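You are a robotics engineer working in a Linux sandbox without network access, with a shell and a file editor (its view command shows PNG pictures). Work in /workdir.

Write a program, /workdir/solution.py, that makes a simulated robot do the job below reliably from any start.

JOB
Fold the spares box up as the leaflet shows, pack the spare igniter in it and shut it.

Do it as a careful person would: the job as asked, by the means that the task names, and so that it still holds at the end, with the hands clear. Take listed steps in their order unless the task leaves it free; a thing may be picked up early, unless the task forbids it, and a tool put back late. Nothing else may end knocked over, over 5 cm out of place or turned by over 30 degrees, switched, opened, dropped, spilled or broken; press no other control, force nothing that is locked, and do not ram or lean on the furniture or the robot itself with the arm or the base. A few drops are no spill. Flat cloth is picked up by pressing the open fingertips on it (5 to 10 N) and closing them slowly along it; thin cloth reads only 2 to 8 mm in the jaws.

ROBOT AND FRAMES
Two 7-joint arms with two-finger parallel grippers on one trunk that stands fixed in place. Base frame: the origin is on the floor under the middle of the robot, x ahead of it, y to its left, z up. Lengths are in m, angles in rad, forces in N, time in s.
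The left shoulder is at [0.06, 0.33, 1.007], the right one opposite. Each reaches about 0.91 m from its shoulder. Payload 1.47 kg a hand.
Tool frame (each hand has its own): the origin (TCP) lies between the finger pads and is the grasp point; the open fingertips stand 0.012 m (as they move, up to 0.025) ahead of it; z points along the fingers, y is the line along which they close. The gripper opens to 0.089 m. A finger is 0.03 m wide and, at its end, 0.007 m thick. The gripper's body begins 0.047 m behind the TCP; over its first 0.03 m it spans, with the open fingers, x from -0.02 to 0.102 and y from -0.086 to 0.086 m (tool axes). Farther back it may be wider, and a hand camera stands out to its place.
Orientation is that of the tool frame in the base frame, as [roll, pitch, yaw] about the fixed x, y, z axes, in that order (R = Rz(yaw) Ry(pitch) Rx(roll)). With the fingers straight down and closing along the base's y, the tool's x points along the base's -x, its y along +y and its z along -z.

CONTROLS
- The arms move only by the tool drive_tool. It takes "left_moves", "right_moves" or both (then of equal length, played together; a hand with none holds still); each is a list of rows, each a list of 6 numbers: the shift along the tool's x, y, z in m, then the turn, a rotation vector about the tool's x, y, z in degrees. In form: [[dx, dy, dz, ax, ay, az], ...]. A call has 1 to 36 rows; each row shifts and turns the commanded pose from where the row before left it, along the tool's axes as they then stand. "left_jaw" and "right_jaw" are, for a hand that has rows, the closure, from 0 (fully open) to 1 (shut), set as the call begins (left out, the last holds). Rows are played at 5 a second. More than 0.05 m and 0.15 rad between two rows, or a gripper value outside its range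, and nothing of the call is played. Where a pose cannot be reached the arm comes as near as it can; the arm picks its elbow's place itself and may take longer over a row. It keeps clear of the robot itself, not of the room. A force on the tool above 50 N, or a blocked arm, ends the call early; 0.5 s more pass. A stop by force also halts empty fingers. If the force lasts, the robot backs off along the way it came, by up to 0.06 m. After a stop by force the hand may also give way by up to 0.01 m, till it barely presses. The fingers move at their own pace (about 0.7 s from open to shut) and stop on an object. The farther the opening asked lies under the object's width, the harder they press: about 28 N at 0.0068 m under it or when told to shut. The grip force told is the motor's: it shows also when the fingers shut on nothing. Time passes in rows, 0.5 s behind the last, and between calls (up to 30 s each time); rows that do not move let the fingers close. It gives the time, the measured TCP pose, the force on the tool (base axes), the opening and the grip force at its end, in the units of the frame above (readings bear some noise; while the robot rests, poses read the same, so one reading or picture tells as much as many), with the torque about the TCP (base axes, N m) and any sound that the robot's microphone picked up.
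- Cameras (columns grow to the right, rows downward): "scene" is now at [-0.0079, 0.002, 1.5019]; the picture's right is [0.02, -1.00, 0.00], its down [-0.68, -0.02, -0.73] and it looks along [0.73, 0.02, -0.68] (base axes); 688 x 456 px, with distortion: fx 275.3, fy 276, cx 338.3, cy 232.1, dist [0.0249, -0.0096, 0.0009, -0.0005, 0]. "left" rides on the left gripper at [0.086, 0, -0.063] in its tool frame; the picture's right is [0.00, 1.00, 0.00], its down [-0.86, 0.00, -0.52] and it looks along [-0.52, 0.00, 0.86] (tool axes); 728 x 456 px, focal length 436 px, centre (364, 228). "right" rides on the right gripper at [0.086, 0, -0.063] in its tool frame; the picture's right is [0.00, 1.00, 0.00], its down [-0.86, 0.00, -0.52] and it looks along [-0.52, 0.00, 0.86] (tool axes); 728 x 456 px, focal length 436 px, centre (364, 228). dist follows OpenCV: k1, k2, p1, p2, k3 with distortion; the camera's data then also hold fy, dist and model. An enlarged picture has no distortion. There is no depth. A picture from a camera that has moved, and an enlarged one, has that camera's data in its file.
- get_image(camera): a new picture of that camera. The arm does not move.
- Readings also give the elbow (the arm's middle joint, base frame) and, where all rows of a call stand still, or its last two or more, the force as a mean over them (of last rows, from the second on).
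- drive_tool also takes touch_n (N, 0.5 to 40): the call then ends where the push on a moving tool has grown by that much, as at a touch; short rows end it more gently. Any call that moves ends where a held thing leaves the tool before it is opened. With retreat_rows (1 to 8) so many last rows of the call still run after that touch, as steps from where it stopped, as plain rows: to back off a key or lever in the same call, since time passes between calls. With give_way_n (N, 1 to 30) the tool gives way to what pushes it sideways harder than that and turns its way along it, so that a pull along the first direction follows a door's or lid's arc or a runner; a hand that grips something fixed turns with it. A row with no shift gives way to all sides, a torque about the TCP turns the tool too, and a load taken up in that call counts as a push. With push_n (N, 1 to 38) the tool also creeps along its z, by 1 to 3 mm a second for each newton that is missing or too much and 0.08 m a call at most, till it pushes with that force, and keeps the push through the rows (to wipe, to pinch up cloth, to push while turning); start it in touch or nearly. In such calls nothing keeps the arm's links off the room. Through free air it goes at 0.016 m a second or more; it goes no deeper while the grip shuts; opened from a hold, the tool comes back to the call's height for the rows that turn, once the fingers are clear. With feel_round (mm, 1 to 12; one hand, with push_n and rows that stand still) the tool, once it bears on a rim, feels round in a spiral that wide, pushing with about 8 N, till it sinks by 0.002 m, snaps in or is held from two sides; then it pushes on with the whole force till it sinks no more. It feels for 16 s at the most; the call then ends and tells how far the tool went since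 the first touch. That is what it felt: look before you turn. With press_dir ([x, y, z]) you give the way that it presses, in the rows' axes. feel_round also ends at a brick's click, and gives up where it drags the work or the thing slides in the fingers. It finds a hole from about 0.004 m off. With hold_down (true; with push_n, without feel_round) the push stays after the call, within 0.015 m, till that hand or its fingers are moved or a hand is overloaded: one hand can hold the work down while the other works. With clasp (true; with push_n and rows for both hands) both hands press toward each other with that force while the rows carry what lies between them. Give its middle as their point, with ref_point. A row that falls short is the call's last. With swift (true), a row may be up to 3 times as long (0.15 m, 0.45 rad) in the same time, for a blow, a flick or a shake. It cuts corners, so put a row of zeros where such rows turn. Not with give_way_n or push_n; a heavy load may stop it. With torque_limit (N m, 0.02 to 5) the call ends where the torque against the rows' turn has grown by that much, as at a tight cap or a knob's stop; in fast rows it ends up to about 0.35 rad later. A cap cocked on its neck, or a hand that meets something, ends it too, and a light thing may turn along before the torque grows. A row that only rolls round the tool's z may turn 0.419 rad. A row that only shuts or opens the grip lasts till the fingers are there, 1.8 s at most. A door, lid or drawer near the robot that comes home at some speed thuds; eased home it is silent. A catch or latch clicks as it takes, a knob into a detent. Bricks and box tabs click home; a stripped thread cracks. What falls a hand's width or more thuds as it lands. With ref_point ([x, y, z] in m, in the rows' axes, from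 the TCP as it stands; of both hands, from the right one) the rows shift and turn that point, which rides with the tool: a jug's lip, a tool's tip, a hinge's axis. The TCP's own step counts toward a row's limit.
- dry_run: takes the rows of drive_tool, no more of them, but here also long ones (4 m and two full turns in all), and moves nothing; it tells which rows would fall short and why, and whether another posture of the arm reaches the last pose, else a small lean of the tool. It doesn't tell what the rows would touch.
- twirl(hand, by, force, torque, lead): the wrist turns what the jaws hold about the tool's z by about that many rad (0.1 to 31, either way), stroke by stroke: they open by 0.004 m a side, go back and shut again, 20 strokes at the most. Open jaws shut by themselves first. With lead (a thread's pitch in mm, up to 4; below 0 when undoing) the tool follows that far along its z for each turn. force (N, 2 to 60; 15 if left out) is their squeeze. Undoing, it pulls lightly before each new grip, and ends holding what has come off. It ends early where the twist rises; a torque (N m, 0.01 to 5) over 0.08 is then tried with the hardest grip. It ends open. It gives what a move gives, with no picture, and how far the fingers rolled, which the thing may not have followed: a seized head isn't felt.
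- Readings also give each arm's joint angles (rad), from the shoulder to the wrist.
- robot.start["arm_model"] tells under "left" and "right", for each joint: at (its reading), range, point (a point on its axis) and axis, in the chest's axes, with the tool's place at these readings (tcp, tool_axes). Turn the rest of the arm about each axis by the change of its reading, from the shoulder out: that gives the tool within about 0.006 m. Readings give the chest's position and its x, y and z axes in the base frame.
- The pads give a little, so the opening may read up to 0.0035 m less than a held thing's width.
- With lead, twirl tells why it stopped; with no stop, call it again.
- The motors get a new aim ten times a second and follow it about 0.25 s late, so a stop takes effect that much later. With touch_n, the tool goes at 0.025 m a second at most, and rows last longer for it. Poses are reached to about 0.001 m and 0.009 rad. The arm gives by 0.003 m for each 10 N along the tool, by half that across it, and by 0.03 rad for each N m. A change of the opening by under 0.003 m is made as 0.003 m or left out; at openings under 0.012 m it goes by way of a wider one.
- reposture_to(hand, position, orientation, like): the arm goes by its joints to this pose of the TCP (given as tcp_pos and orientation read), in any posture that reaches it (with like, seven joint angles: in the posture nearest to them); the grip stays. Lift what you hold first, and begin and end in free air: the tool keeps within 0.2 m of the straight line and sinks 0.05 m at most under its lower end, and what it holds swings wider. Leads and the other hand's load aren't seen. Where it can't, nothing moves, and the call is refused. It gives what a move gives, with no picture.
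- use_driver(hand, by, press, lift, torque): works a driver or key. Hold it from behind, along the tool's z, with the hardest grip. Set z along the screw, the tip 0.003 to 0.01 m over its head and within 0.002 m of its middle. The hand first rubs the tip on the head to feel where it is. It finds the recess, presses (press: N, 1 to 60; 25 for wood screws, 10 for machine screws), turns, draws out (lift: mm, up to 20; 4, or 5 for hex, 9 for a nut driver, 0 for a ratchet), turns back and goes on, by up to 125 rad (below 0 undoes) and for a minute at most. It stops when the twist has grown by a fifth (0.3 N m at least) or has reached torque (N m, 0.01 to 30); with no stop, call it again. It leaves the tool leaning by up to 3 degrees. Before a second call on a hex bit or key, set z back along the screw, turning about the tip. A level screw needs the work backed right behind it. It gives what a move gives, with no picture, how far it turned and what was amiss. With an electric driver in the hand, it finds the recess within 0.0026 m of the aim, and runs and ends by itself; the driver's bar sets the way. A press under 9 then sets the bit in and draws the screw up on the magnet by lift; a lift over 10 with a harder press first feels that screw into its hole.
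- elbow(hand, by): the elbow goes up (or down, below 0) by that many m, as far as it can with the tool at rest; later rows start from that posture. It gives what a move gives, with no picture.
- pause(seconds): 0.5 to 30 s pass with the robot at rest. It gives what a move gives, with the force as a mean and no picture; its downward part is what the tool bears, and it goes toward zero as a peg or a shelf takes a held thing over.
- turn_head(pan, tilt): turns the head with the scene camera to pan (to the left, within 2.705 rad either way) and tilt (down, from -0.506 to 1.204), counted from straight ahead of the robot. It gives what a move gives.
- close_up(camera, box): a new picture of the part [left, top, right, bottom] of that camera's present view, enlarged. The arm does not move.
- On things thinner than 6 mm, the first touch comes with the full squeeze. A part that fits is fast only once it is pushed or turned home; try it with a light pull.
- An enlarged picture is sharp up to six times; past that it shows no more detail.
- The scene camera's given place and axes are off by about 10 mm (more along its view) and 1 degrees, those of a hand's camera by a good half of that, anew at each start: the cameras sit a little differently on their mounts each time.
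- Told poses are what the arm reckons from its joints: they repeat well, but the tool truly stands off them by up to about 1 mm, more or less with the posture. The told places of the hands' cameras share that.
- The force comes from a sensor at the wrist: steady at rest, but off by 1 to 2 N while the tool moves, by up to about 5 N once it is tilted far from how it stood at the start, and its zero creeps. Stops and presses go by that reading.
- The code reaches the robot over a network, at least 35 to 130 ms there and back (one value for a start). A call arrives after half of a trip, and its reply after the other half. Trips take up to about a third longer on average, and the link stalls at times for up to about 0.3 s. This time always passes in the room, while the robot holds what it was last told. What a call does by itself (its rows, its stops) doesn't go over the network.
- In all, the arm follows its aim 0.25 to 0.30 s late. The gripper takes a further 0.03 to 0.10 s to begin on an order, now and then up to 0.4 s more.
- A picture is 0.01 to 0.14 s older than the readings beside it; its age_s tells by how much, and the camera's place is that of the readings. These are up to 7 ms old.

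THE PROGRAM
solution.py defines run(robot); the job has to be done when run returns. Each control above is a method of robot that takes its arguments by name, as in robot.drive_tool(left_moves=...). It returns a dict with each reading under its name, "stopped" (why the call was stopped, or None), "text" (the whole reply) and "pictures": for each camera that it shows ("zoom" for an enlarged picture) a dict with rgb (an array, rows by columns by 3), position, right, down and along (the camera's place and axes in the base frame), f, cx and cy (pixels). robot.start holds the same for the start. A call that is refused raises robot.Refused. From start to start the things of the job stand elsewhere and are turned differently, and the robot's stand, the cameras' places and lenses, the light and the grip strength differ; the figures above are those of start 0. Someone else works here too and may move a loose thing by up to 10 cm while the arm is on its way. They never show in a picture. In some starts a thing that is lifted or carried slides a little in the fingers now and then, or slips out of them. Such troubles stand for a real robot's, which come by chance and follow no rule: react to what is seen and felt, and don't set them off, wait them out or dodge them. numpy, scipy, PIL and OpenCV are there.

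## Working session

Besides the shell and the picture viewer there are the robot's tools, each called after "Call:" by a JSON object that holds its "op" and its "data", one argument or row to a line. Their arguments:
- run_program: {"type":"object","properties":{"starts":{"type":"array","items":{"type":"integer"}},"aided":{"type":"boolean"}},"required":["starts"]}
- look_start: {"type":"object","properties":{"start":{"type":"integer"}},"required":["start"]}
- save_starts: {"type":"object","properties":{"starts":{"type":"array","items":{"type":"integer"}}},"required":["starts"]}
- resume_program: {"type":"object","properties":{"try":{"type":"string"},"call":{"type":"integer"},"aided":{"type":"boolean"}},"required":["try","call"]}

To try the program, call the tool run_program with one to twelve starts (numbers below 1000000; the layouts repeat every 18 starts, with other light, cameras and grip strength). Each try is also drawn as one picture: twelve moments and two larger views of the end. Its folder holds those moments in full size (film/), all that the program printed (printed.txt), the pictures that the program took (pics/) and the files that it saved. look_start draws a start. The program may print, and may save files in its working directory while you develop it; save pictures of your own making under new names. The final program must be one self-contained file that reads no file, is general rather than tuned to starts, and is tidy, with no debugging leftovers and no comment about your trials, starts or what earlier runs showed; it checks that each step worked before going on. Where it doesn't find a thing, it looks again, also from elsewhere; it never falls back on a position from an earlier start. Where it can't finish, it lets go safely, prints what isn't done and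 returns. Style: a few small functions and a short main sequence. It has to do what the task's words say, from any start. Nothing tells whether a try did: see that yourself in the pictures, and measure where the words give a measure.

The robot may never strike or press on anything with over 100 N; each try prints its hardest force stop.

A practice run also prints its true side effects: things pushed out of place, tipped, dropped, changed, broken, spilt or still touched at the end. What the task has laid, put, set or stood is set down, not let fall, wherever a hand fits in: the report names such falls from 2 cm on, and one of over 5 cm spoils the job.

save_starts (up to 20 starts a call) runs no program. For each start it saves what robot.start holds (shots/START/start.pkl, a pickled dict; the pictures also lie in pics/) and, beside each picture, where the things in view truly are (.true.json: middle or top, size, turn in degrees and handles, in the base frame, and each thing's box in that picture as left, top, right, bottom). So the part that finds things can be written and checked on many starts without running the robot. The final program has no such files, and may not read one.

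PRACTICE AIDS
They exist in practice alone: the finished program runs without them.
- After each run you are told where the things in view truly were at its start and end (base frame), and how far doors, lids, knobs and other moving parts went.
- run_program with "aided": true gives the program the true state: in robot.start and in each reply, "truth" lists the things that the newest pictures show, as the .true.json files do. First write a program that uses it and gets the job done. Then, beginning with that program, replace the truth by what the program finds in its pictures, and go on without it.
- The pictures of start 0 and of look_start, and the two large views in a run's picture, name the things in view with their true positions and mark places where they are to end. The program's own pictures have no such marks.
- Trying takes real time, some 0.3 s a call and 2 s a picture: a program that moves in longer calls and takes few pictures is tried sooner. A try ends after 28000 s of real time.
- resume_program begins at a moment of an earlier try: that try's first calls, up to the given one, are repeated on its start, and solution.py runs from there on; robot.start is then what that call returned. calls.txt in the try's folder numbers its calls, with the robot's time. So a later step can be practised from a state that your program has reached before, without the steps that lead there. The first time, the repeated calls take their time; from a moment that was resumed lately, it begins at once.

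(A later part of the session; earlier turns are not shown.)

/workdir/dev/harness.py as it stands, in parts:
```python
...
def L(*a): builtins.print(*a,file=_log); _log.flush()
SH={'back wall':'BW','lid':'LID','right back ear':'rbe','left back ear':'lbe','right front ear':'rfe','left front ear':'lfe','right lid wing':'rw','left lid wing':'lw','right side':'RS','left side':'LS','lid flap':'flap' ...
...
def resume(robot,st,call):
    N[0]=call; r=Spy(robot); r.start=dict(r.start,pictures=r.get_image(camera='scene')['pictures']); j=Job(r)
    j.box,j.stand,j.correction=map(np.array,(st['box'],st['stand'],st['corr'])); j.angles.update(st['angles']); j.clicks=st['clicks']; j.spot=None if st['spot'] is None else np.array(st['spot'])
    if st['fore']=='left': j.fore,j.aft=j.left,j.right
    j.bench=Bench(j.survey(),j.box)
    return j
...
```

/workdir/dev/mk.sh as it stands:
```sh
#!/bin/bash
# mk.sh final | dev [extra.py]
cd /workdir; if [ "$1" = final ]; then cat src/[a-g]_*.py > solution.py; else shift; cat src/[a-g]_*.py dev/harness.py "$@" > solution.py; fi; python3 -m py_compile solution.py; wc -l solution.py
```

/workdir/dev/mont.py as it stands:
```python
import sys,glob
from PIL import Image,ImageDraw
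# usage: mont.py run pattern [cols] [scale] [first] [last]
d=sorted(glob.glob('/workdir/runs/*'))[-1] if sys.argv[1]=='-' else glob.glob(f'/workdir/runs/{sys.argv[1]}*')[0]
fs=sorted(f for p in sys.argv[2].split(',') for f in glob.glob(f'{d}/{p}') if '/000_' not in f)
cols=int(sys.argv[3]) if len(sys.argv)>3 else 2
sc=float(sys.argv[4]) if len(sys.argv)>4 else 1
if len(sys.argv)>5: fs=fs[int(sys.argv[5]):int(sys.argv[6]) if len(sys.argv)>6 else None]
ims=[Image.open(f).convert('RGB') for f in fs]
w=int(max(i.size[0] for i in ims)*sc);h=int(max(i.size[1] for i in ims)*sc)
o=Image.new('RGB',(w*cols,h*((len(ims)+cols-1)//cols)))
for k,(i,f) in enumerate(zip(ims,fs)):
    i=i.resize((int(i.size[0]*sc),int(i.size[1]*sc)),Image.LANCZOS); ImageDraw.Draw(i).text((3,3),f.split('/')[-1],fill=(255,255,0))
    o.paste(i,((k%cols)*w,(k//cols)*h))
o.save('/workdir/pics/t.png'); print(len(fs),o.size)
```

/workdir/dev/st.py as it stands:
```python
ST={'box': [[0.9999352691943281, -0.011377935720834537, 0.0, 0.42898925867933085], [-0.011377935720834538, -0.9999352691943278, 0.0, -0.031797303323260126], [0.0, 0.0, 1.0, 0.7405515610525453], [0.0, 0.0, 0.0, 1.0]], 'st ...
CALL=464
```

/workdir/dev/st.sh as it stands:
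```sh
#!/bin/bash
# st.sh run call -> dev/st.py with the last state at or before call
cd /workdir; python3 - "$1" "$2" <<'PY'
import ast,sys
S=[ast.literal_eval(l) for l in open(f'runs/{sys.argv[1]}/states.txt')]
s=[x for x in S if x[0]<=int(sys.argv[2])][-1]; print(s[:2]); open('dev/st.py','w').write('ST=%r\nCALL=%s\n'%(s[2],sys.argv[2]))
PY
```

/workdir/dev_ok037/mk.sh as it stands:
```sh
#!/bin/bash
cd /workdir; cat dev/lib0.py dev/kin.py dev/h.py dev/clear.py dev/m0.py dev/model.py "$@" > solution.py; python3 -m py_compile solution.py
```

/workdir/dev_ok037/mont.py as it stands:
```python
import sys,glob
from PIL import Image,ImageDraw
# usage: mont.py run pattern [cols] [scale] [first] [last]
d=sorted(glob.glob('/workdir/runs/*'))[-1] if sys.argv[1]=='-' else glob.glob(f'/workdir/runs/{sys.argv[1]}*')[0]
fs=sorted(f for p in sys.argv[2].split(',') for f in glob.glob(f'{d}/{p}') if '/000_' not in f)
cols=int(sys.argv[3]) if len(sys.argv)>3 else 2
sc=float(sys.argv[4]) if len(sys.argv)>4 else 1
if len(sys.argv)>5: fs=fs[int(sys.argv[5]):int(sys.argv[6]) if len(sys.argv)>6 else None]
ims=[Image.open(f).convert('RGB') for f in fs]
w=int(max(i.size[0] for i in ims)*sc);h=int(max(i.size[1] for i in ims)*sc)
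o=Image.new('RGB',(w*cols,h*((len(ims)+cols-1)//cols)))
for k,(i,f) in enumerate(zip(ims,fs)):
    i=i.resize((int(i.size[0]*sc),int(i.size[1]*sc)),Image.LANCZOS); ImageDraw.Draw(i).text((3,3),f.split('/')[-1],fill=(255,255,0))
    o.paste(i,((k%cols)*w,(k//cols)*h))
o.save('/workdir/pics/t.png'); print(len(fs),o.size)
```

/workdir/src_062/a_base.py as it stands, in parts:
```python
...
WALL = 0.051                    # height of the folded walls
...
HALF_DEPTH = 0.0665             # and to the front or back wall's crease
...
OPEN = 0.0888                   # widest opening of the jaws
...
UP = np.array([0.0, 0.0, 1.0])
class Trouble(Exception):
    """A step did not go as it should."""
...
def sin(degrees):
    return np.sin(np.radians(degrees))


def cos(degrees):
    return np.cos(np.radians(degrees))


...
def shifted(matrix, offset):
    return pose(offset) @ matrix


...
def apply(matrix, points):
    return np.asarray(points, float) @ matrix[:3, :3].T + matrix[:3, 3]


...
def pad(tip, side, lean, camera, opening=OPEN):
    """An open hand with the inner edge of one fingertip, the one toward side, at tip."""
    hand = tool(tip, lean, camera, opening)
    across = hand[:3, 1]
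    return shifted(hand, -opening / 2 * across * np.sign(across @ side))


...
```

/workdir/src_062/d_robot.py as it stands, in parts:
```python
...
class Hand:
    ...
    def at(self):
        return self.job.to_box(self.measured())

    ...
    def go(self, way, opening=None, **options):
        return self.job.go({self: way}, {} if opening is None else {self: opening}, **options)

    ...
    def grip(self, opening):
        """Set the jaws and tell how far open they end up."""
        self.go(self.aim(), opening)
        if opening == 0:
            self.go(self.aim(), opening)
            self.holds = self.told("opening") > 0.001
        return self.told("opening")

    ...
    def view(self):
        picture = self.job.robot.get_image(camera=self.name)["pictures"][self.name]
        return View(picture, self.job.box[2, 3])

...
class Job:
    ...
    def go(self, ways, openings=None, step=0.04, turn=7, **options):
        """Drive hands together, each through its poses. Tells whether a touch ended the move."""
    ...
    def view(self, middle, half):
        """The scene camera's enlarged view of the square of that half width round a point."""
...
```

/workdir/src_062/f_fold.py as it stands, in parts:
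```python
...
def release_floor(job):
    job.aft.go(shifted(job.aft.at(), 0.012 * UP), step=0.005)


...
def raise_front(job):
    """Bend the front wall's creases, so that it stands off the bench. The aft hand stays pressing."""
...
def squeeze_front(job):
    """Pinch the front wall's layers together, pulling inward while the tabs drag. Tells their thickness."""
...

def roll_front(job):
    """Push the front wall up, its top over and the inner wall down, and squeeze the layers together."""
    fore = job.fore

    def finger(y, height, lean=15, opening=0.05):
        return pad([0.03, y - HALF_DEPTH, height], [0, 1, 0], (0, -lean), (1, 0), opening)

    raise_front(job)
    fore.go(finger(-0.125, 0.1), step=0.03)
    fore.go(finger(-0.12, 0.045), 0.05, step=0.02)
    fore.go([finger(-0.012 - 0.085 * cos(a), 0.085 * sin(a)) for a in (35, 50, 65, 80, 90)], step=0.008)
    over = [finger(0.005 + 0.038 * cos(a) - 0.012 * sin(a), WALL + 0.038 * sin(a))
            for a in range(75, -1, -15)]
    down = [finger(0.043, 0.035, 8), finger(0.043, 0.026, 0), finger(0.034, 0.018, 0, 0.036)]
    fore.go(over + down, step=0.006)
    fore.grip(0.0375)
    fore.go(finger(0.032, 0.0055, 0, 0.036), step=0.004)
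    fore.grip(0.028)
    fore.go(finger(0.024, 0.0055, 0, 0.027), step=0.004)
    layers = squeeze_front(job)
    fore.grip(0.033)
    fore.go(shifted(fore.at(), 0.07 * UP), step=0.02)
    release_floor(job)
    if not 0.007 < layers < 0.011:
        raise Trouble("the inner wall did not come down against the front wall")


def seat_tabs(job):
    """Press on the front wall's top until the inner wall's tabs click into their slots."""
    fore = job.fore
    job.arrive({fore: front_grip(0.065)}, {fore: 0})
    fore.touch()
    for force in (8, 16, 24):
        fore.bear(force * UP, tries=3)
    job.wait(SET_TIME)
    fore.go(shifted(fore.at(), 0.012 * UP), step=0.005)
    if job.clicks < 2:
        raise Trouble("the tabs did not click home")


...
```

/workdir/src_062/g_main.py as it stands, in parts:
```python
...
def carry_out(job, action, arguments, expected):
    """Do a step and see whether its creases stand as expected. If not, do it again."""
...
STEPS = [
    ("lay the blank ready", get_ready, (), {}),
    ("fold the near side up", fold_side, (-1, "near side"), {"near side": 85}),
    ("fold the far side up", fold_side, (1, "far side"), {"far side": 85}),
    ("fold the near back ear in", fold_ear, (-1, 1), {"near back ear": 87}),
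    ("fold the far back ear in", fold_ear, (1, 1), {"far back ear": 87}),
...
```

```bash
cd /workdir && for r in 062_start2045 062_start2009 062_start2049; do echo "#### $r"; awk '/== fold_ear\(1, 1\)/{on=1} /== roll_front/{on=0} on' runs/$r/log.txt | cut -d'|' -f1 | grep -E "=|look|fit|!!" | head -34 | cut -c1-140; done
```

```text
#### 062_start2045
== fold_ear(1, 1) call 187 t 396 err [-1.2  0.2 -0.4] -0.6 [423.8 -92.8 740.4] q
   fit q 0.91 
   look 189 err [-1.2 -0.3 -0.4] -0.6 off [-3.3 -1.9] 0.5
    . 192 grip<fold_ear:1004 F [0.4 0.1 0.5] A [-0.1 -0.2  0.8] o 0.0 2.7 RS=85 
    . 194 fold_ear:1006 F [ 0.6 -0.9  0.9] A [0.  0.2 0.6] o 0.0 2.7 rfe=145 
    . 196 fold_ear:1008 F [ 0.4 -0.2  0.3] A [ 0.3 -0.4  0.5] o 0.0 2.7 rfe=86 
   fit q 0.92 {'near front ear': 87}
   look 200 err [-1.2 -0.5 -0.4] 0.1 off [-5.3 -1.7] 0.8
== fold_ear(-1, -1) call 200 t 432 err [-1.2 -0.5 -0.4] 0.1 [421.8 -93.5 740.4] q
   fit q 0.94 
   look 202 err [-1.4 -0.2 -0.4] 0.1 off [-5.5 -2. ] 0.8
    . 205 grip<fold_ear:1004 F [ 0.4 -0.1  0.4] A [-0.  -0.3  0.7] o 0.0 2.7 RS=83 LS=85 
    . 207 fold_ear:1006 F [ 0.2 -0.5  0.5] A [0.6 0.4 0.6] o 0.0 2.7 lfe=144 
    . 209 fold_ear:1008 F [ 0.4 -0.   0.4] A [ 0.1 -0.2  0.5] o 0.0 2.7 lfe=86 
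    . 210 grip<fold_ear:1009 F [ 0.5 -0.1  0.2] A [ 0.2 -0.3  0.5] o 0.0 30.9 LS=83 
   fit q 0.95 {'far front ear': 86}
   look 213 err [-1.3  0.1 -0.4] -0.1 off [-7.4 -2.3] 1.0
== fold_ear(1, -1) call 213 t 469 err [-1.3  0.1 -0.4] -0.1 [419.7 -92.9 740.4] q
   fit q 0.95 
   look 215 err [-1.2  0.2 -0.4] -0.0 off [-7.3 -2.4] 0.9
    . 229 pry_up:946 F [ 0.6 -0.1  0.7] A [-1.1  2.8 22.2] o 88.8 0.0 WT=16 
    . 231 raise_front:1031 F [ 0.1 -2.6  2.9] A [-1.   2.6 22.2] o 88.8 0.0 FW=48 WT=44 IW=13 
    . 232 raise_front:1031 F [ 0.4 -2.5  2.1] A [-0.9  2.6 22.1] o 88.8 0.0 FW=56 
    . 233 raise_front:1032 F [ 0.5 -0.1  0.6] A [-1.3  2.7 23. ] o 88.8 0.0 FW=25 WT=22 IW=3 
    . 236 roll_front:1059 F [ 0.6 -1.6  1.1] A [-0.7  1.9 21.8] o 46.8 0.0 FW=70 WT=33 IW=7 
    . 237 roll_front:1063 F [0.6 1.1 4.4] A [-0.7  1.9 22. ] o 49.1 0.0 rfe=89 lfe=89 RS=86 LS=86 FW=87 WT=61 IW=74 
    . 238 grip<roll_front:1064 F [ 0.1 -3.2  4.6] A [-0.6  2.  21.8] o 32.8 0.0 rfe=92 lfe=92 FW=90 WT=57 IW=86 
  !!STOP 239 roll_front:1065 stopped in row 4 (left hand): the held thing left the tool; the commanded pose is now the measured one
    . 239 roll_front:1065 F [-0.2  1.4 -1. ] A [ 0.1 -1.3  4.3] o 36.7 0.0 rfe=89 lfe=89 FW=88 IW=89 
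    . 240 roll_front:1065 F [1.2 2.5 0.6] A [-1.3 -1.2 24.4] o 35.3 0.0 WT=50 IW=97 
    . 241 grip<roll_front:1066 F [-0.3 -3.5  1.7] A [-1.2 -1.  24.2] o 28.3 0.0 IW=106 
    . 243 grip<squeeze_front:1038 F [ 0.7 -8.1  0.5] A [-1.3  0.5 24.3] o 9.2 0.0 RS=88 LS=88 FW=91 WT=58 IW=121 
    . 247 shift<bear:489 F [ 1.1 -2.1 -0.1] A [ 0.1  1.  22.3] o 9.2 0.0 WT=60 
    . 248 grip<roll_front:1069 F [-0.1  1.5  1.5] A [ 0.6  0.6 21.4] o 31.5 0.0 FW=89 WT=49 IW=111 
#### 062_start2009
== fold_ear(1, 1) call 192 t 402 err [ 0.2 -0.6 -1.1] -0.4 [431.2 -97.6 739.7] q
   fit q 0.93 
   look 194 err [ 0.3 -1.3 -1.1] -0.5 off [ 2.3 -1.7] 0.5
    . 197 grip<fold_ear:1004 F [-0.5  0.   0.8] A [0.5 0.4 0.6] o 0.0 2.7 RS=85 
    . 199 fold_ear:1006 F [-0.1 -0.8  0.5] A [0.  0.8 0.5] o 0.0 2.7 rfe=147 
    . 201 fold_ear:1008 F [-0.6 -0.4  0.4] A [0.2 0.4 0.5] o 0.0 2.7 rfe=88 
    . 202 grip<fold_ear:1009 F [-0.5 -0.3  0.5] A [0.3 0.5 0.5] o 0.0 30.8 RS=83 
   fit q 0.91 {'near front ear': 87}
   look 205 err [ 0.3 -1.2 -1.1] 0.2 off [ 2.3 -1.8] 0.8
== fold_ear(-1, -1) call 205 t 439 err [ 0.3 -1.2 -1.1] 0.2 [431.3 -98.2 739.7] q
   fit q 0.94 
   look 207 err [ 0.4 -1.  -1.1] 0.3 off [ 2.4 -2. ] 0.7
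    . 212 fold_ear:1006 F [-0.6 -0.4  0.7] A [0.8 0.8 0.9] o 0.0 2.7 lfe=145 
    . 214 fold_ear:1008 F [-0.4 -0.1  0.7] A [0.5 0.3 1. ] o 0.0 2.7 lfe=86 
   fit q 0.93 {'far front ear': 86}
   look 218 err [ 0.3 -1.3 -1.1] 0.3 off [ 2.3 -1.7] 0.7
== fold_ear(1, -1) call 218 t 476 err [ 0.3 -1.3 -1.1] 0.3 [431.3 -98.3 739.7] q
   fit q 0.94 
   look 220 err [ 0.5 -1.3 -1.1] 0.4 off [ 2.5 -1.7] 0.6
    . 234 pry_up:946 F [-1.5 -5.1  4.1] A [-1.7  4.9 22.9] o 89.3 0.0 WT=50 IW=17 
    . 235 pry_up:947 F [-0.4  0.   0.4] A [-1.9  4.8 23.4] o 88.9 0.0 WT=21 IW=3 
    . 236 raise_front:1031 F [-0.  -2.4  1.8] A [-1.4  4.6 23. ] o 88.9 0.0 FW=45 WT=50 IW=14 
    . 237 raise_front:1031 F [ 0.7 -1.9  1.6] A [-1.3  4.6 22.9] o 88.9 0.0 FW=53 WT=48 
    . 238 raise_front:1032 F [-0.1  0.2  0.1] A [-1.3  4.4 22.9] o 88.9 0.0 FW=23 WT=25 IW=5 
    . 241 roll_front:1059 F [-0.3 -1.6  0.6] A [-1.1  3.8 22.7] o 47.6 0.0 FW=65 WT=39 IW=10 
    . 242 roll_front:1063 F [-0.3  1.1  5.1] A [-0.6  3.3 22.1] o 48.8 0.0 rfe=93 lfe=93 RS=90 LS=90 FW=91 WT=98 IW=33 
    . 243 grip<roll_front:1064 F [-0.9 -2.1  5.7] A [-0.5  3.4 22.1] o 35.1 0.0 IW=40 
  !!STOP 244 roll_front:1065 stopped in row 3 (left hand): the held thing left the tool; the commanded pose is now the measured one
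    . 244 roll_front:1065 F [0.2 0.1 0.2] A [-0.5  1.8  4.6] o 35.1 0.0 rfe=91 lfe=91 IW=47 
    . 245 roll_front:1065 F [-0.3  0.   3.8] A [-2.9  3.1 25.7] o 34.7 0.0 IW=49 
    . 246 grip<roll_front:1066 F [ 0.9 -2.8  3.1] A [-2.7  3.1 25.5] o 27.7 0.0 IW=58 
    . 248 grip<squeeze_front:1038 F [-0.4 -4.   3. ] A [-2.6  3.2 25.5] o 22.6 0.0 FW=89 WT=88 IW=74 
    . 249 grip<squeeze_front:1038 F [-0.9 -4.6  3.1] A [-2.6  3.1 25.6] o 21.8 0.0 WT=86 IW=77 
    . 250 shift<bear:489 F [ 0.1 -5.6  4. ] A [ 0.1  1.3 22. ] o 19.9 0.0 WT=81 IW=85 
#### 062_start2049
== fold_ear(1, 1) call 178 t 374 err [-1.1  0.3 -0.8] -0.3 [377.9  31.3 740. ] q
   fit q 0.88 
   look 180 err [-1.1  0.5 -0.8] -0.4 off [-2.1  1.5] -0.4
  !!POSTURE 182 lower:617 aft [-0.9  0.2  1.7  2.9  0.2 -0.   2.1]
    . 183 grip<fold_ear:1004 F [ 0.2 -0.2 -0.5] A [-0.   0.9  0.6] o 0.0 2.8 LS=85 
    . 185 fold_ear:1006 F [ 0.7 -0.6 -0.3] A [-0.7  0.8  0.6] o 0.0 2.8 lfe=145 
    . 187 fold_ear:1008 F [ 0.6 -0.4 -0.9] A [0.2 0.5 0.4] o 0.0 2.8 lfe=86 
   fit q 0.97 {'near front ear': 87}
   look 191 err [-1.   0.3 -0.8] -0.3 off [-4.   1.3] -0.3
== fold_ear(-1, -1) call 191 t 411 err [-1.   0.3 -0.8] -0.3 [376.   31.3 740. ] q
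   fit q 0.92 
   look 193 err [-0.7  0.4 -0.8] -0.2 off [-3.7  1.4] -0.2
    . 198 fold_ear:1006 F [-0.7 -0.5 -0.6] A [0.8 0.6 0.3] o 0.0 2.8 rfe=145 
    . 200 fold_ear:1008 F [ 0.1 -0.2 -0.6] A [0.2 0.4 0.3] o 0.0 2.8 rfe=87 
   fit q 0.94 {'far front ear': 84}
   look 204 err [-1.3  0.3 -0.8] -0.1 off [-5.3  1.3] -0.1
== fold_ear(1, -1) call 204 t 449 err [-1.3  0.3 -0.8] -0.1 [374.7  31.3 740. ] q
   fit q 0.95 
   look 206 err [-1.3  0.1 -0.8] -0.1 off [-5.3  1.1] -0.1
    . 219 pry_up:946 F [-0.1  0.1 -0.4] A [-1.7  4.3 22.1] o 88.5 0.0 WT=15 IW=4 
    . 221 raise_front:1031 F [-0.1 -2.5  1.4] A [-1.6  4.6 22.4] o 88.8 0.0 FW=48 WT=43 IW=16 
    . 222 raise_front:1031 F [ 0.6 -2.1  1.2] A [-1.7  4.7 22.5] o 88.8 0.0 FW=56 
    . 223 raise_front:1032 F [ 0.1 -0.3 -0.9] A [-1.5  4.6 22.3] o 88.5 0.0 FW=24 WT=21 IW=6 
    . 226 roll_front:1059 F [ 0.3 -1.7 -0.3] A [-1.3  3.8 22. ] o 47.6 0.0 FW=69 WT=32 IW=11 
    . 227 roll_front:1063 F [-0.   2.2  4.3] A [-1.1  3.6 22. ] o 50.1 0.0 rfe=93 lfe=93 RS=90 LS=90 FW=91 WT=98 IW=34 
    . 228 grip<roll_front:1064 F [ 0.3 -0.6  3.3] A [-1.1  3.7 21.9] o 36.4 0.0 IW=42 
  !!STOP 229 roll_front:1065 stopped in row 3 (right hand): the held thing left the tool; the commanded pose is now the measured one
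    . 229 roll_front:1065 F [0.2 0.  1.5] A [-0.3  1.   4.1] o 36.1 0.0 rfe=91 lfe=91 IW=46 
    . 230 roll_front:1065 F [-0.6  2.1  1.8] A [-2.3  3.6 25.4] o 35.6 0.0 IW=50 
    . 231 grip<roll_front:1066 F [ 0.4 -2.4 -0.3] A [-2.5  4.  25.9] o 28.0 0.0 IW=60 
    . 232 roll_front:1067 F [ 0.7  2.1 -0.5] A [-2.4  3.5 25.6] o 27.2 0.0 FW=89 
    . 233 grip<squeeze_front:1038 F [ 0.2 -4.1  1.4] A [-2.3  4.  25.7] o 22.7 0.0 WT=86 IW=77 
    . 234 grip<squeeze_front:1038 F [-0.6 -5.4  1.8] A [-2.3  4.  25.8] o 22.1 0.0 WT=83 IW=82 
    . 235 shift<bear:489 F [-0.4 -6.   2.5] A [-0.   2.  21.7] o 20.4 0.0 WT=80 IW=86 
```

```bash
cd /workdir && dev/st.sh 062_start2045 236 && cat > dev/x.py <<'E'
def run(robot):
    j=resume(robot,ST,CALL); fore=j.fore
    def finger(y, height, lean=15, opening=0.05):
        return pad([0.03, y - HALF_DEPTH, height], [0, 1, 0], (0, -lean), (1, 0), opening)
    over = [finger(0.005 + 0.038 * cos(a) - 0.012 * sin(a), WALL + 0.038 * sin(a)) for a in np.arange(75, -1, -7.5)]
    down = [finger(0.043, 0.043, 12),finger(0.043, 0.035, 8), finger(0.043, 0.026, 0), finger(0.034, 0.018, 0, 0.036)]
    for k,p in enumerate(over+down):
        fore.go(p,step=0.006); L('      ',k,{v:round(TR[n]['now'],1) for n,v in SH.items() if v in('FW','WT','IW','RS','LS','rfe','lfe')})
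        if k in(2,5,8,12): j.view(apply(j.box,[0,-0.06,0.05]),0.09)
E
dev/mk.sh dev dev/st.py dev/x.py
```

```text
(213, 'fold_ear(1, -1)')
1457 solution.py
```

Call:
{"op": "resume_program", "data": {
  "try": "062_start2045",
  "call": 236,
  "aided": true
}}

```text
start 2045: the program ran to its end; ended at 535 s after 21 calls; force stops 0; side effects: spares is still touched; spares inner is still touched; picture: runs/063_start2045/film.png
truly, at the start (base frame, m): spares box middle [0.449, 0.187, 0.741], turned 171.0 degrees; spare igniter middle [0.648, -0.221, 0.756], turned -129.0 degrees; spares box inside top [0.449, 0.185, 0.743], turned 171.0 degrees; spares box wall top middle [0.468, 0.304, 0.741], turned to -0.0 degrees (shut 90.0, open 0.0); spares box inner wall middle [0.473, 0.33, 0.741], turned to -0.0 degrees (shut 90.0, open 0.0); spares box front wall middle [0.464, 0.277, 0.741], turned to -0.0 degrees (shut 90.0, open 0.0); spares box right front ear middle [0.355, 0.296, 0.741], turned to -0.0 degrees (shut 90.0, open 0.0); spares box right side middle [0.34, 0.205, 0.741], turned to -0.0 degrees (shut 90.0, open 0.0); spares box left front ear middle [0.573, 0.26, 0.741], turned to -0.0 degrees (shut 90.0, open 0.0); spares box left lid wing middle [0.519, -0.006, 0.741], turned to 0.0 degrees (shut 90.0, open 0.0); spares box lid flap middle [0.408, -0.067, 0.741], turned to 0.0 degrees (shut 90.0, open 0.0); spares box left side middle [0.558, 0.169, 0.741], turned to -0.0 degrees (shut 90.0, open 0.0); spares box back wall middle [0.434, 0.097, 0.741], turned to -0.0 degrees (shut 90.0, open 0.0); spares box right back ear middle [0.326, 0.116, 0.741], turned to 0.0 degrees (shut 90.0, open 0.0); spares box lid middle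 [0.421, 0.013, 0.741], turned to -0.0 degrees (shut 90.0, open 0.0); spares box left back ear middle [0.544, 0.08, 0.741], turned to 0.0 degrees (shut 90.0, open 0.0)
truly, at the end (base frame, m): spares box middle [0.422, -0.093, 0.741], turned 179.0 degrees; spares box inside top [0.422, -0.094, 0.743], turned 179.0 degrees; spares box inner wall middle [0.423, -0.049, 0.773], turned to 48.5 degrees (shut 90.0, open 0.0); spares box wall top middle [0.423, -0.029, 0.79], turned to 86.2 degrees (shut 90.0, open 0.0); spares box front wall middle [0.423, -0.026, 0.766], turned to 89.7 degrees (shut 90.0, open 0.0); spares box left front ear middle [0.481, -0.031, 0.766], turned to 92.0 degrees (shut 90.0, open 0.0); spares box back wall middle [0.421, -0.183, 0.741], turned to 0.1 degrees (shut 90.0, open 0.0); spares box right back ear middle [0.361, -0.157, 0.766], turned to 85.8 degrees (shut 90.0, open 0.0); spares box left back ear middle [0.481, -0.159, 0.766], turned to 86.0 degrees (shut 90.0, open 0.0); spares box left side middle [0.509, -0.094, 0.766], turned to 88.8 degrees (shut 90.0, open 0.0); spares box right front ear middle [0.366, -0.029, 0.766], turned to 92.0 degrees (shut 90.0, open 0.0); spares box right side middle [0.335, -0.091, 0.766], turned to 88.8 degrees (shut 90.0, open 0.0); spares box lid middle [0.419, -0.269, 0.742], turned to -0.1 degrees (shut 90.0, open 0.0); spares box right lid wing middle [0.319, -0.27, 0.742], turned to 0.1 degrees (shut 90.0, open 0.0); spares box left lid wing middle [0.519, -0.273, 0.742], turned to 0.0 degrees (shut 90.0, open 0.0); spares box lid flap middle [0.418, -0.35, 0.742], turned to -0.0 degrees (shut 90.0, open 0.0)
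truly, parts that move: spares box wall top turns from 90 (shut) to 0 (open) degrees: -0 at the start, -0.1 to 86.2 on the way, 86.2 at the end; spares box inner wall turns from 90 (shut) to 0 (open) degrees: -0 at the start, -0 to 49.9 on the way, 48.5 at the end; spares box front wall turns from 90 (shut) to 0 (open) degrees: -0 at the start, -0 to 91.3 on the way, 89.7 at the end; spares box right front ear turns from 90 (shut) to 0 (open) degrees: -0 at the start, -10.2 to 144.8 on the way, 92 at the end; spares box right side turns from 90 (shut) to 0 (open) degrees: -0 at the start, -0 to 139.4 on the way, 88.8 at the end; spares box left front ear turns from 90 (shut) to 0 (open) degrees: -0 at the start, -10 to 144.4 on the way, 92 at the end; spares box left lid wing turns from 90 (shut) to 0 (open) degrees: 0 at the start, 0 to 0.1 on the way, 0 at the end; spares box lid flap turns from 90 (shut) to 0 (open) degrees: 0 at the start, -0.1 to 0 on the way, -0 at the end
```

```bash
cd /workdir && cut -d'|' -f1 runs/063*/log.txt | cut -c1-130; python3 dev/mont.py 063 'pics/*zoom.png' 2 0.8 1
```

```text
    . 239 run:1456 F [-0.4 -1.7  1.5] A [-0.4  2.  21.5] o 46.8 0.0 rbe=86 lbe=86 rfe=87 lfe=87 RS=83 LS=83 FW=77 WT=32 IW=7 
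       0 {'rfe': 87.3, 'lfe': 87.3, 'RS': 82.9, 'LS': 83.0, 'FW': 77.0, 'WT': 32.5, 'IW': 6.8}
    . 240 run:1456 F [ 1.  -0.8  2. ] A [-0.8  2.1 22.2] o 46.8 0.0 FW=80 WT=34 
       1 {'rfe': 87.7, 'lfe': 87.7, 'RS': 82.9, 'LS': 83.0, 'FW': 79.5, 'WT': 34.2, 'IW': 7.4}
    . 241 run:1456 F [ 0.2 -0.3  2.5] A [-0.8  2.  22.1] o 47.3 0.0 FW=82 WT=36 
       2 {'rfe': 88.1, 'lfe': 88.1, 'RS': 82.9, 'LS': 83.0, 'FW': 81.8, 'WT': 36.3, 'IW': 8.3}
    . 243 run:1456 F [ 0.5 -1.   2.6] A [-0.8  2.1 22. ] o 47.3 0.0 rfe=89 lfe=89 FW=86 
       3 {'rfe': 88.9, 'lfe': 88.9, 'RS': 82.9, 'LS': 83.0, 'FW': 86.1, 'WT': 36.3, 'IW': 8.3}
    . 244 run:1456 F [ 0.3 -0.7  3. ] A [-0.6  2.1 21.9] o 47.3 0.0 rfe=92 lfe=92 FW=90 IW=9 
       4 {'rfe': 92.3, 'lfe': 92.2, 'RS': 82.9, 'LS': 83.0, 'FW': 89.6, 'WT': 36.9, 'IW': 8.7}
    . 245 run:1456 F [ 0.4 -1.5  3.8] A [-0.6  2.  21.9] o 47.3 0.0 rfe=95 lfe=94 WT=41 
       5 {'rfe': 94.6, 'lfe': 94.5, 'RS': 82.9, 'LS': 83.0, 'FW': 90.9, 'WT': 41.0, 'IW': 10.2}
    . 247 run:1456 F [-0.1 -1.4  3.8] A [-0.7  2.1 22.1] o 47.3 0.0 lfe=96 WT=47 IW=12 
       6 {'rfe': 95.7, 'lfe': 95.7, 'RS': 82.9, 'LS': 83.0, 'FW': 91.0, 'WT': 46.6, 'IW': 12.1}
    . 248 run:1456 F [ 0.1 -1.6  3.8] A [-0.7  2.1 22.3] o 47.3 0.0 rfe=98 lfe=98 WT=53 
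       7 {'rfe': 97.5, 'lfe': 97.5, 'RS': 82.9, 'LS': 82.9, 'FW': 91.2, 'WT': 53.2, 'IW': 12.5}
    . 249 run:1456 F [-0.3 -1.4  5.1] A [-0.5  1.9 21.8] o 47.7 0.0 WT=58 IW=14 
       8 {'rfe': 98.9, 'lfe': 98.9, 'RS': 82.9, 'LS': 82.9, 'FW': 91.3, 'WT': 57.7, 'IW': 13.8}
    . 251 run:1456 F [-0.7 -1.   6.6] A [-0.5  2.  21.8] o 48.1 0.0 IW=20 
       9 {'rfe': 98.7, 'lfe': 98.7, 'RS': 83.0, 'LS': 83.0, 'FW': 91.3, 'WT': 57.0, 'IW': 20.0}
    . 252 run:1456 F [ 0.1 -0.8  6.3] A [-0.7  1.9 22.1] o 48.1 0.0 IW=29 
       10 {'rfe': 98.4, 'lfe': 98.4, 'RS': 83.6, 'LS': 83.6, 'FW': 91.2, 'WT': 57.4, 'IW': 29.4}
    . 253 run:1456 F [-1.   0.9  7.8] A [-0.5  1.9 21.9] o 48.3 0.0 WT=56 IW=42 
       11 {'rfe': 97.7, 'lfe': 97.6, 'RS': 84.2, 'LS': 84.2, 'FW': 91.0, 'WT': 55.5, 'IW': 41.7}
    . 254 run:1456 F [0.1 0.9 5.3] A [-0.5  1.7 21.9] o 48.3 0.0 rfe=95 lfe=95 RS=86 LS=86 WT=63 IW=50 
       12 {'rfe': 94.9, 'lfe': 94.9, 'RS': 85.9, 'LS': 85.9, 'FW': 90.7, 'WT': 62.9, 'IW': 49.9}
    . 256 run:1456 F [0.3 0.6 4.5] A [-0.3  1.6 21.5] o 48.3 0.0 RS=88 LS=88 WT=75 
       13 {'rfe': 93.8, 'lfe': 93.8, 'RS': 87.7, 'LS': 87.7, 'FW': 90.6, 'WT': 74.8, 'IW': 49.9}
    . 257 run:1456 F [0.1 0.8 3.9] A [-0.7  1.9 22.1] o 48.1 0.0 rfe=92 lfe=92 WT=86 IW=48 
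       14 {'rfe': 92.1, 'lfe': 92.1, 'RS': 88.8, 'LS': 88.8, 'FW': 89.7, 'WT': 86.0, 'IW': 48.5}
4 (1100, 722)
```

View /workdir/pics/t.png

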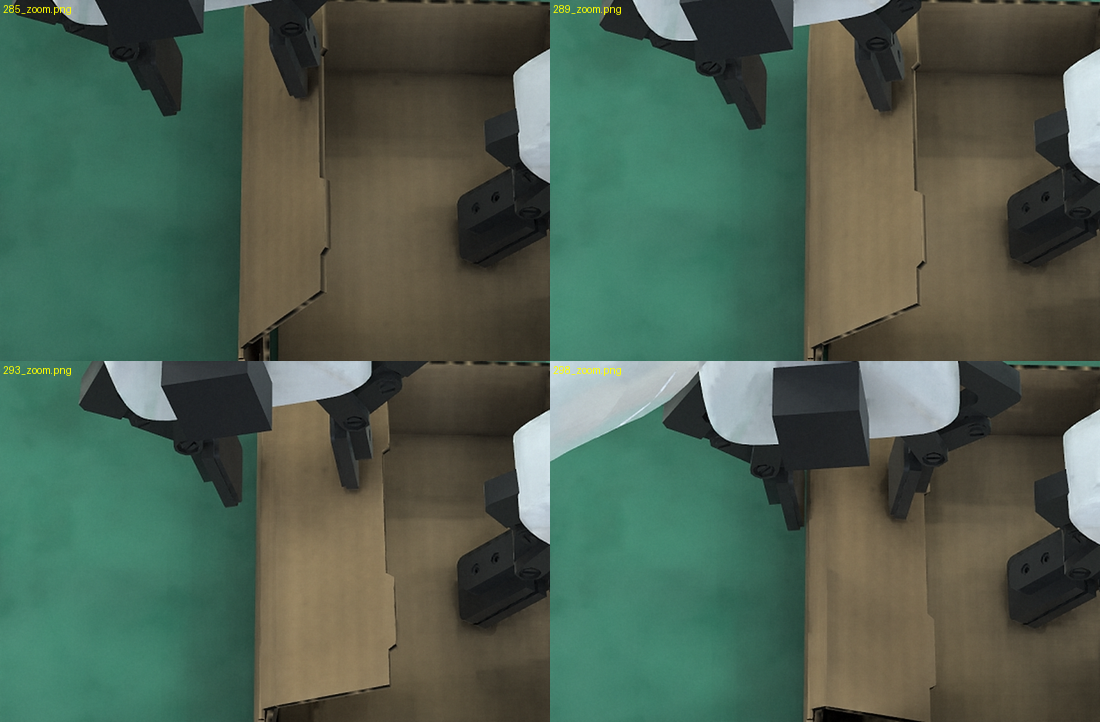

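```bash
cd /workdir && cat > dev/x.py <<'E'
def run(robot):
    j=resume(robot,ST,CALL); fore=j.fore
    def finger(y, height, lean=15, opening=0.05):
        return pad([0.03, y - HALF_DEPTH, height], [0, 1, 0], (0, -lean), (1, 0), opening)
    over = [finger(y,z) for y,z in ((-0.012,0.072),(-0.004,0.069),(0.003,0.066),(0.009,0.062),(0.014,0.057),(0.018,0.051),(0.02,0.046),(0.022,0.042),(0.03,0.038),(0.038,0.034))]
    down = [finger(0.043, 0.026, 0), finger(0.034, 0.018, 0, 0.036)]
    for k,p in enumerate(over+down):
        fore.go(p,step=0.006); L('      ',k,{v:round(TR[n]['now'],1) for n,v in SH.items() if v in('FW','WT','IW','RS','LS','rfe','lfe')})
        if k in(2,5,7,9): j.view(apply(j.box,[0,-0.06,0.05]),0.09)
E
dev/mk.sh dev dev/st.py dev/x.py
```

```text
1457 solution.py
```

Call:
{"op": "resume_program", "data": {
  "try": "062_start2045",
  "call": 236,
  "aided": true
}}

```text
start 2045: the program ran to its end; ended at 534 s after 18 calls; force stops 0; side effects: spares is still touched; spares front is still touched; spares inner is still touched; picture: runs/064_start2045/film.png
truly, at the start (base frame, m): spares box middle [0.449, 0.187, 0.741], turned 171.0 degrees; spare igniter middle [0.648, -0.221, 0.756], turned -129.0 degrees; spares box inside top [0.449, 0.185, 0.743], turned 171.0 degrees; spares box wall top middle [0.468, 0.304, 0.741], turned to -0.0 degrees (shut 90.0, open 0.0); spares box inner wall middle [0.473, 0.33, 0.741], turned to -0.0 degrees (shut 90.0, open 0.0); spares box front wall middle [0.464, 0.277, 0.741], turned to -0.0 degrees (shut 90.0, open 0.0); spares box right front ear middle [0.355, 0.296, 0.741], turned to -0.0 degrees (shut 90.0, open 0.0); spares box right side middle [0.34,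 0.205, 0.741], turned to -0.0 degrees (shut 90.0, open 0.0); spares box left front ear middle [0.573, 0.26, 0.741], turned to -0.0 degrees (shut 90.0, open 0.0); spares box left lid wing middle [0.519, -0.006, 0.741], turned to 0.0 degrees (shut 90.0, open 0.0); spares box lid flap middle [0.408, -0.067, 0.741], turned to 0.0 degrees (shut 90.0, open 0.0); spares box left side middle [0.558, 0.169, 0.741], turned to -0.0 degrees (shut 90.0, open 0.0); spares box back wall middle [0.434, 0.097, 0.741], turned to -0.0 degrees (shut 90.0, open 0.0); spares box right back ear middle [0.326, 0.116, 0.741], turned to 0.0 degrees (shut 90.0, open 0.0); spares box lid middle [0.421, 0.013, 0.741], turned to -0.0 degrees (shut 90.0, open 0.0); spares box left back ear middle [0.544, 0.08, 0.741], turned to 0.0 degrees (shut 90.0, open 0.0)
truly, at the end (base frame, m): spares box middle [0.422, -0.093, 0.741], turned 179.0 degrees; spares box inside top [0.422, -0.094, 0.743], turned 179.0 degrees; spares box inner wall middle [0.423, -0.055, 0.785], turned to 9.8 degrees (shut 90.0, open 0.0); spares box wall top middle [0.423, -0.029, 0.789], turned to 91.4 degrees (shut 90.0, open 0.0); spares box left front ear middle [0.481, -0.033, 0.766], turned to 94.4 degrees (shut 90.0, open 0.0); spares box front wall middle [0.423, -0.026, 0.766], turned to 89.0 degrees (shut 90.0, open 0.0); spares box back wall middle [0.421, -0.183, 0.741], turned to 0.1 degrees (shut 90.0, open 0.0); spares box right back ear middle [0.361, -0.157, 0.765], turned to 85.8 degrees (shut 90.0, open 0.0); spares box left back ear middle [0.481, -0.159, 0.765], turned to 86.0 degrees (shut 90.0, open 0.0); spares box left side middle [0.509, -0.094, 0.766], turned to 89.9 degrees (shut 90.0, open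 0.0); spares box right front ear middle [0.366, -0.031, 0.766], turned to 94.4 degrees (shut 90.0, open 0.0); spares box right side middle [0.336, -0.091, 0.766], turned to 89.9 degrees (shut 90.0, open 0.0); spares box lid middle [0.419, -0.269, 0.742], turned to -0.1 degrees (shut 90.0, open 0.0); spares box right lid wing middle [0.319, -0.27, 0.742], turned to 0.1 degrees (shut 90.0, open 0.0); spares box lid flap middle [0.418, -0.35, 0.742], turned to -0.0 degrees (shut 90.0, open 0.0); leaflet middle [0.752, 0.132, 0.873], turned -108.0 degrees
truly, parts that move: spares box wall top turns from 90 (shut) to 0 (open) degrees: -0 at the start, -0 to 91.4 on the way, 91.4 at the end; spares box inner wall turns from 90 (shut) to 0 (open) degrees: -0 at the start, -0 to 12.9 on the way, 9.8 at the end; spares box front wall turns from 90 (shut) to 0 (open) degrees: -0 at the start, -0 to 91.3 on the way, 89 at the end; spares box right front ear turns from 90 (shut) to 0 (open) degrees: -0 at the start, -0 to 99.1 on the way, 94.4 at the end; spares box right side turns from 90 (shut) to 0 (open) degrees: -0 at the start, -0 to 89.9 on the way, 89.9 at the end; spares box left front ear turns from 90 (shut) to 0 (open) degrees: -0 at the start, -0 to 99.1 on the way, 94.4 at the end; spares box left lid wing turns from 90 (shut) to 0 (open) degrees: 0 at the start, 0 to 0 on the way, 0 at the end; spares box lid flap turns from 90 (shut) to 0 (open) degrees: 0 at the start, 0 to 0 on the way, -0 at the end
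```

```bash
cd /workdir && cut -d'|' -f1 $(ls -d runs/* | tail -1)/log.txt | cut -c1-130 | paste - - | cut -c1-75,76-200 | sed 's/  */ /g'
```

```text
 . 239 run:1456 F [ 0.7 -1.6 3.1] A [-0.8 1.9 22. ] o 46.8 0.0 rbe=86 lbe=86 rfe=86 lfe=86 RS=83 LS=83 FW=70 WT=37 IW=8 	 0 {'rfe': 86.0, 'lfe': 86.0, 'RS': 83.2, 'LS': 83.3, 'FW': 69.7, 'W
 . 240 run:1456 F [ 1.1 -1.6 3.3] A [-0.8 2. 22.1] o 46.8 0.0 FW=76 	 1 {'rfe': 87.1, 'lfe': 87.2, 'RS': 83.0, 'LS': 83.1, 'FW': 76.3, 'WT': 36.9, 'IW': 8.4}
 . 241 run:1456 F [ 0.6 -1.5 3.8] A [-0.8 1.9 22. ] o 47.3 0.0 rfe=88 lfe=88 FW=83 	 2 {'rfe': 88.4, 'lfe': 88.4, 'RS': 82.9, 'LS': 83.0, 'FW': 83.4, 'WT': 36.9, 'IW': 8.3}
 . 243 run:1456 F [ 0.4 -1.8 4.4] A [-0.6 1.8 21.8] o 47.3 0.0 rfe=93 lfe=93 FW=90 	 3 {'rfe': 93.1, 'lfe': 93.0, 'RS': 82.9, 'LS': 83.0, 'FW': 90.3, 'WT': 36.9, 'IW': 8.3}
 . 244 run:1456 F [-0.7 -1.6 8. ] A [-0.6 1.9 21.8] o 47.7 0.0 rfe=96 lfe=96 WT=48 IW=10 	 4 {'rfe': 95.9, 'lfe': 95.9, 'RS': 82.9, 'LS': 83.0, 'FW': 91.1, 'WT': 47.5, 'IW': 9.9}
 . 245 run:1456 F [-2. -0.3 10.4] A [-0.5 2. 22. ] o 48.3 0.0 rfe=99 lfe=99 WT=58 IW=12 	 5 {'rfe': 99.1, 'lfe': 99.1, 'RS': 83.0, 'LS': 83.0, 'FW': 91.3, 'WT': 58.5, 'IW': 11.8}
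 . 247 run:1456 F [0.3 0.9 9.4] A [-0.5 1.8 21.7] o 48.3 0.0 RS=86 LS=86 WT=73 	 6 {'rfe': 97.8, 'lfe': 97.8, 'RS': 86.1, 'LS': 86.1, 'FW': 90.5, 'WT': 72.6, 'IW': 12.9}
 . 248 run:1456 F [ 0.7 0.9 10. ] A [-0.5 1.7 21.6] o 48.7 0.0 rfe=96 lfe=96 RS=88 LS=88 WT=84 	 7 {'rfe': 96.5, 'lfe': 96.5, 'RS': 88.5, 'LS': 88.5, 'FW': 90.2, 'WT': 83.6, 'IW': 12.1}
 . 250 run:1456 F [1.7 1.8 7.4] A [-0.6 1.7 21.9] o 49.6 0.0 rfe=89 lfe=89 FW=84 WT=91 	 8 {'rfe': 89.2, 'lfe': 89.2, 'RS': 89.1, 'LS': 89.1, 'FW': 84.3, 'WT': 90.7, 'IW': 11.4}
 . 251 run:1456 F [ 1.9 -0.8 5.9] A [-0.6 1.7 21.9] o 49.6 0.0 FW=82 IW=10 	 9 {'rfe': 89.0, 'lfe': 89.0, 'RS': 89.1, 'LS': 89.1, 'FW': 82.1, 'WT': 91.4, 'IW': 9.5}
 . 253 run:1456 F [ 0.9 -1.6 3.5] A [-0.6 1.7 21.8] o 49.1 0.0 rfe=96 lfe=96 FW=89 WT=88 	 10 {'rfe': 95.9, 'lfe': 95.9, 'RS': 89.3, 'LS': 89.3, 'FW': 89.3, 'WT': 88.3, 'IW': 8.6}
 . 254 run:1456 F [ 0.3 -0.6 6.9] A [-0.6 1.7 21.8] o 50.4 0.0 rfe=94 lfe=94 RS=90 LS=90 WT=91 	 11 {'rfe': 94.4, 'lfe': 94.5, 'RS': 89.9, 'LS': 89.9, 'FW': 89.0, 'WT': 91.4, 'IW': 9.8}
```

```bash
cd /workdir && python3 dev/mont.py 064 'pics/*zoom.png' 2 0.8 1
```

```text
4 (1100, 722)
```

View /workdir/pics/t.png

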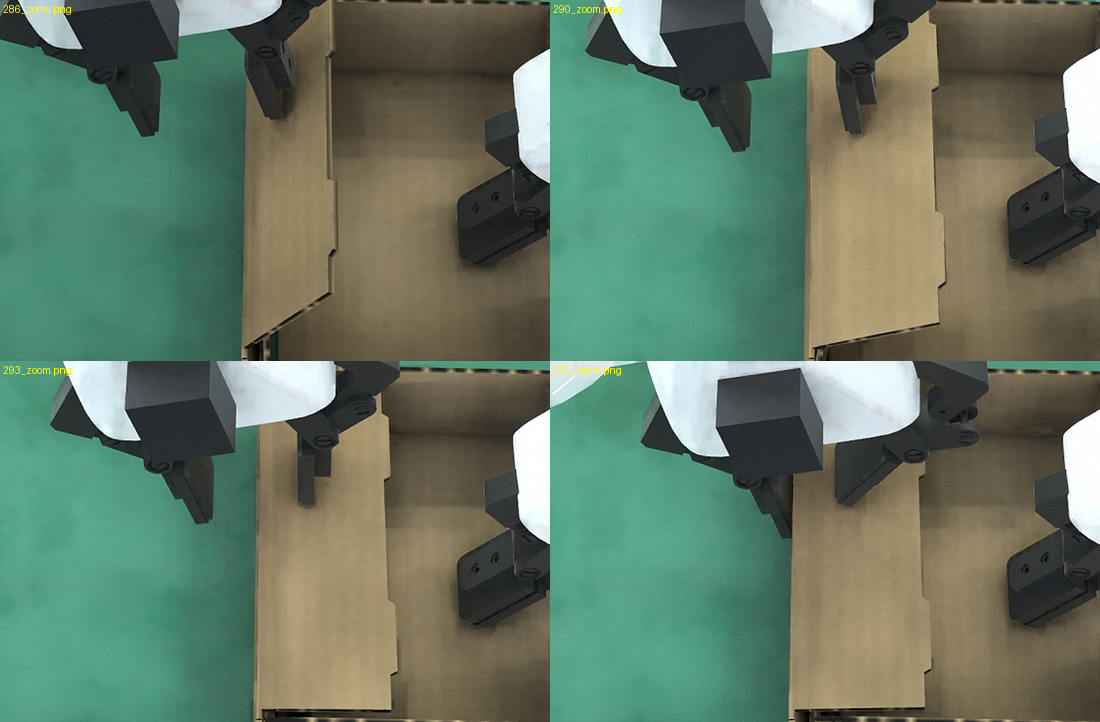

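```bash
cd /workdir && grep -n "'top'" runs/062_start2045/log.txt runs/062_start2009/log.txt runs/062_start2049/log.txt; python3 - <<'E'
p='src/f_fold.py'; s=open(p).read()
a=s.index('def roll_front(job):'); b=s.index('def seat_tabs')
new='''def front_finger(y, height, lean=15, opening=0.05):
    """The fore hand with its leading fingertip y inside the front wall's crease."""
    return pad([0.03, y - HALF_DEPTH, height], [0, 1, 0], (0, -lean), (1, 0), opening)


def bend_front_over(job):
    """Push the front wall up and its top over. A first stroke close to the top bends that crease alone."""
    def arc(radius, end):
        return [front_finger(0.005 + radius * cos(a) - 0.012 * sin(a), WALL + radius * sin(a))
                for a in range(90, end - 1, -15)]

    fore = job.fore
    fore.go(front_finger(-0.125, 0.1), step=0.03)
    fore.go(front_finger(-0.12, 0.045), 0.05, step=0.02)
    fore.go([front_finger(-0.012 - 0.085 * cos(a), 0.085 * sin(a)) for a in (35, 50, 65, 80, 90)], step=0.008)
    fore.go(arc(0.018, -30), step=0.005)
    fore.go(arc(0.018, -30)[::-1], step=0.01)
    fore.go(arc(0.038, 0) + [front_finger(0.043, 0.035, 8)], step=0.006)


def roll_front(job):
    """Roll the front wall over the ears, bring the inner wall down and squeeze the layers together."""
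    fore = job.fore
    raise_front(job)
    if job.angles["top"] + job.angles["inner"] < 80:
        bend_front_over(job)
    else:
        fore.go([front_finger(0.035, height, 0, OPEN) for height in (0.09, 0.026)], step=0.015)
        fore.go(front_finger(0.07, 0.026, 0, OPEN), step=0.008)
    fore.go([front_finger(0.043, 0.026, 0), front_finger(0.034, 0.018, 0, 0.036)], step=0.006)
    fore.grip(0.0375)
    fore.go(front_finger(0.032, 0.0055, 0, 0.036), step=0.004)
    fore.grip(0.028)
    fore.go(front_finger(0.024, 0.0055, 0, 0.027), step=0.004)
    layers = squeeze_front(job)
    fore.grip(0.033)
    fore.go(shifted(fore.at(), 0.07 * UP), step=0.02)
    release_floor(job)
    if not 0.007 < layers < 0.011:
        raise Trouble("the inner wall did not come down against the front wall")


'''
open(p,'w').write(s[:a]+new+s[b:])
E
dev/st.sh 062_start2045 213; cat > dev/x.py <<'E'
def run(robot):
    j=resume(robot,ST,CALL)
    for s_ in STEPS[7:9]: carry_out(j,*s_[1:])
E
dev/mk.sh dev dev/st.py dev/x.py
```

```text
runs/062_start2045/log.txt:289:   fit q 0.94 {'front': 50, 'top': 79, 'inner': 89}
runs/062_start2045/log.txt:341:   fit q 0.87 {'front': 3, 'top': 71, 'inner': 92}
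runs/062_start2045/log.txt:376:   fit q 0.87 {'front': 2, 'top': 62, 'inner': 93}
runs/062_start2009/log.txt:299:   fit q 0.95 {'front': 88, 'top': 90, 'inner': 90}
runs/062_start2049/log.txt:288:   fit q 0.98 {'front': 89, 'top': 90, 'inner': 90}
(213, 'fold_ear(1, -1)')
1466 solution.py
```

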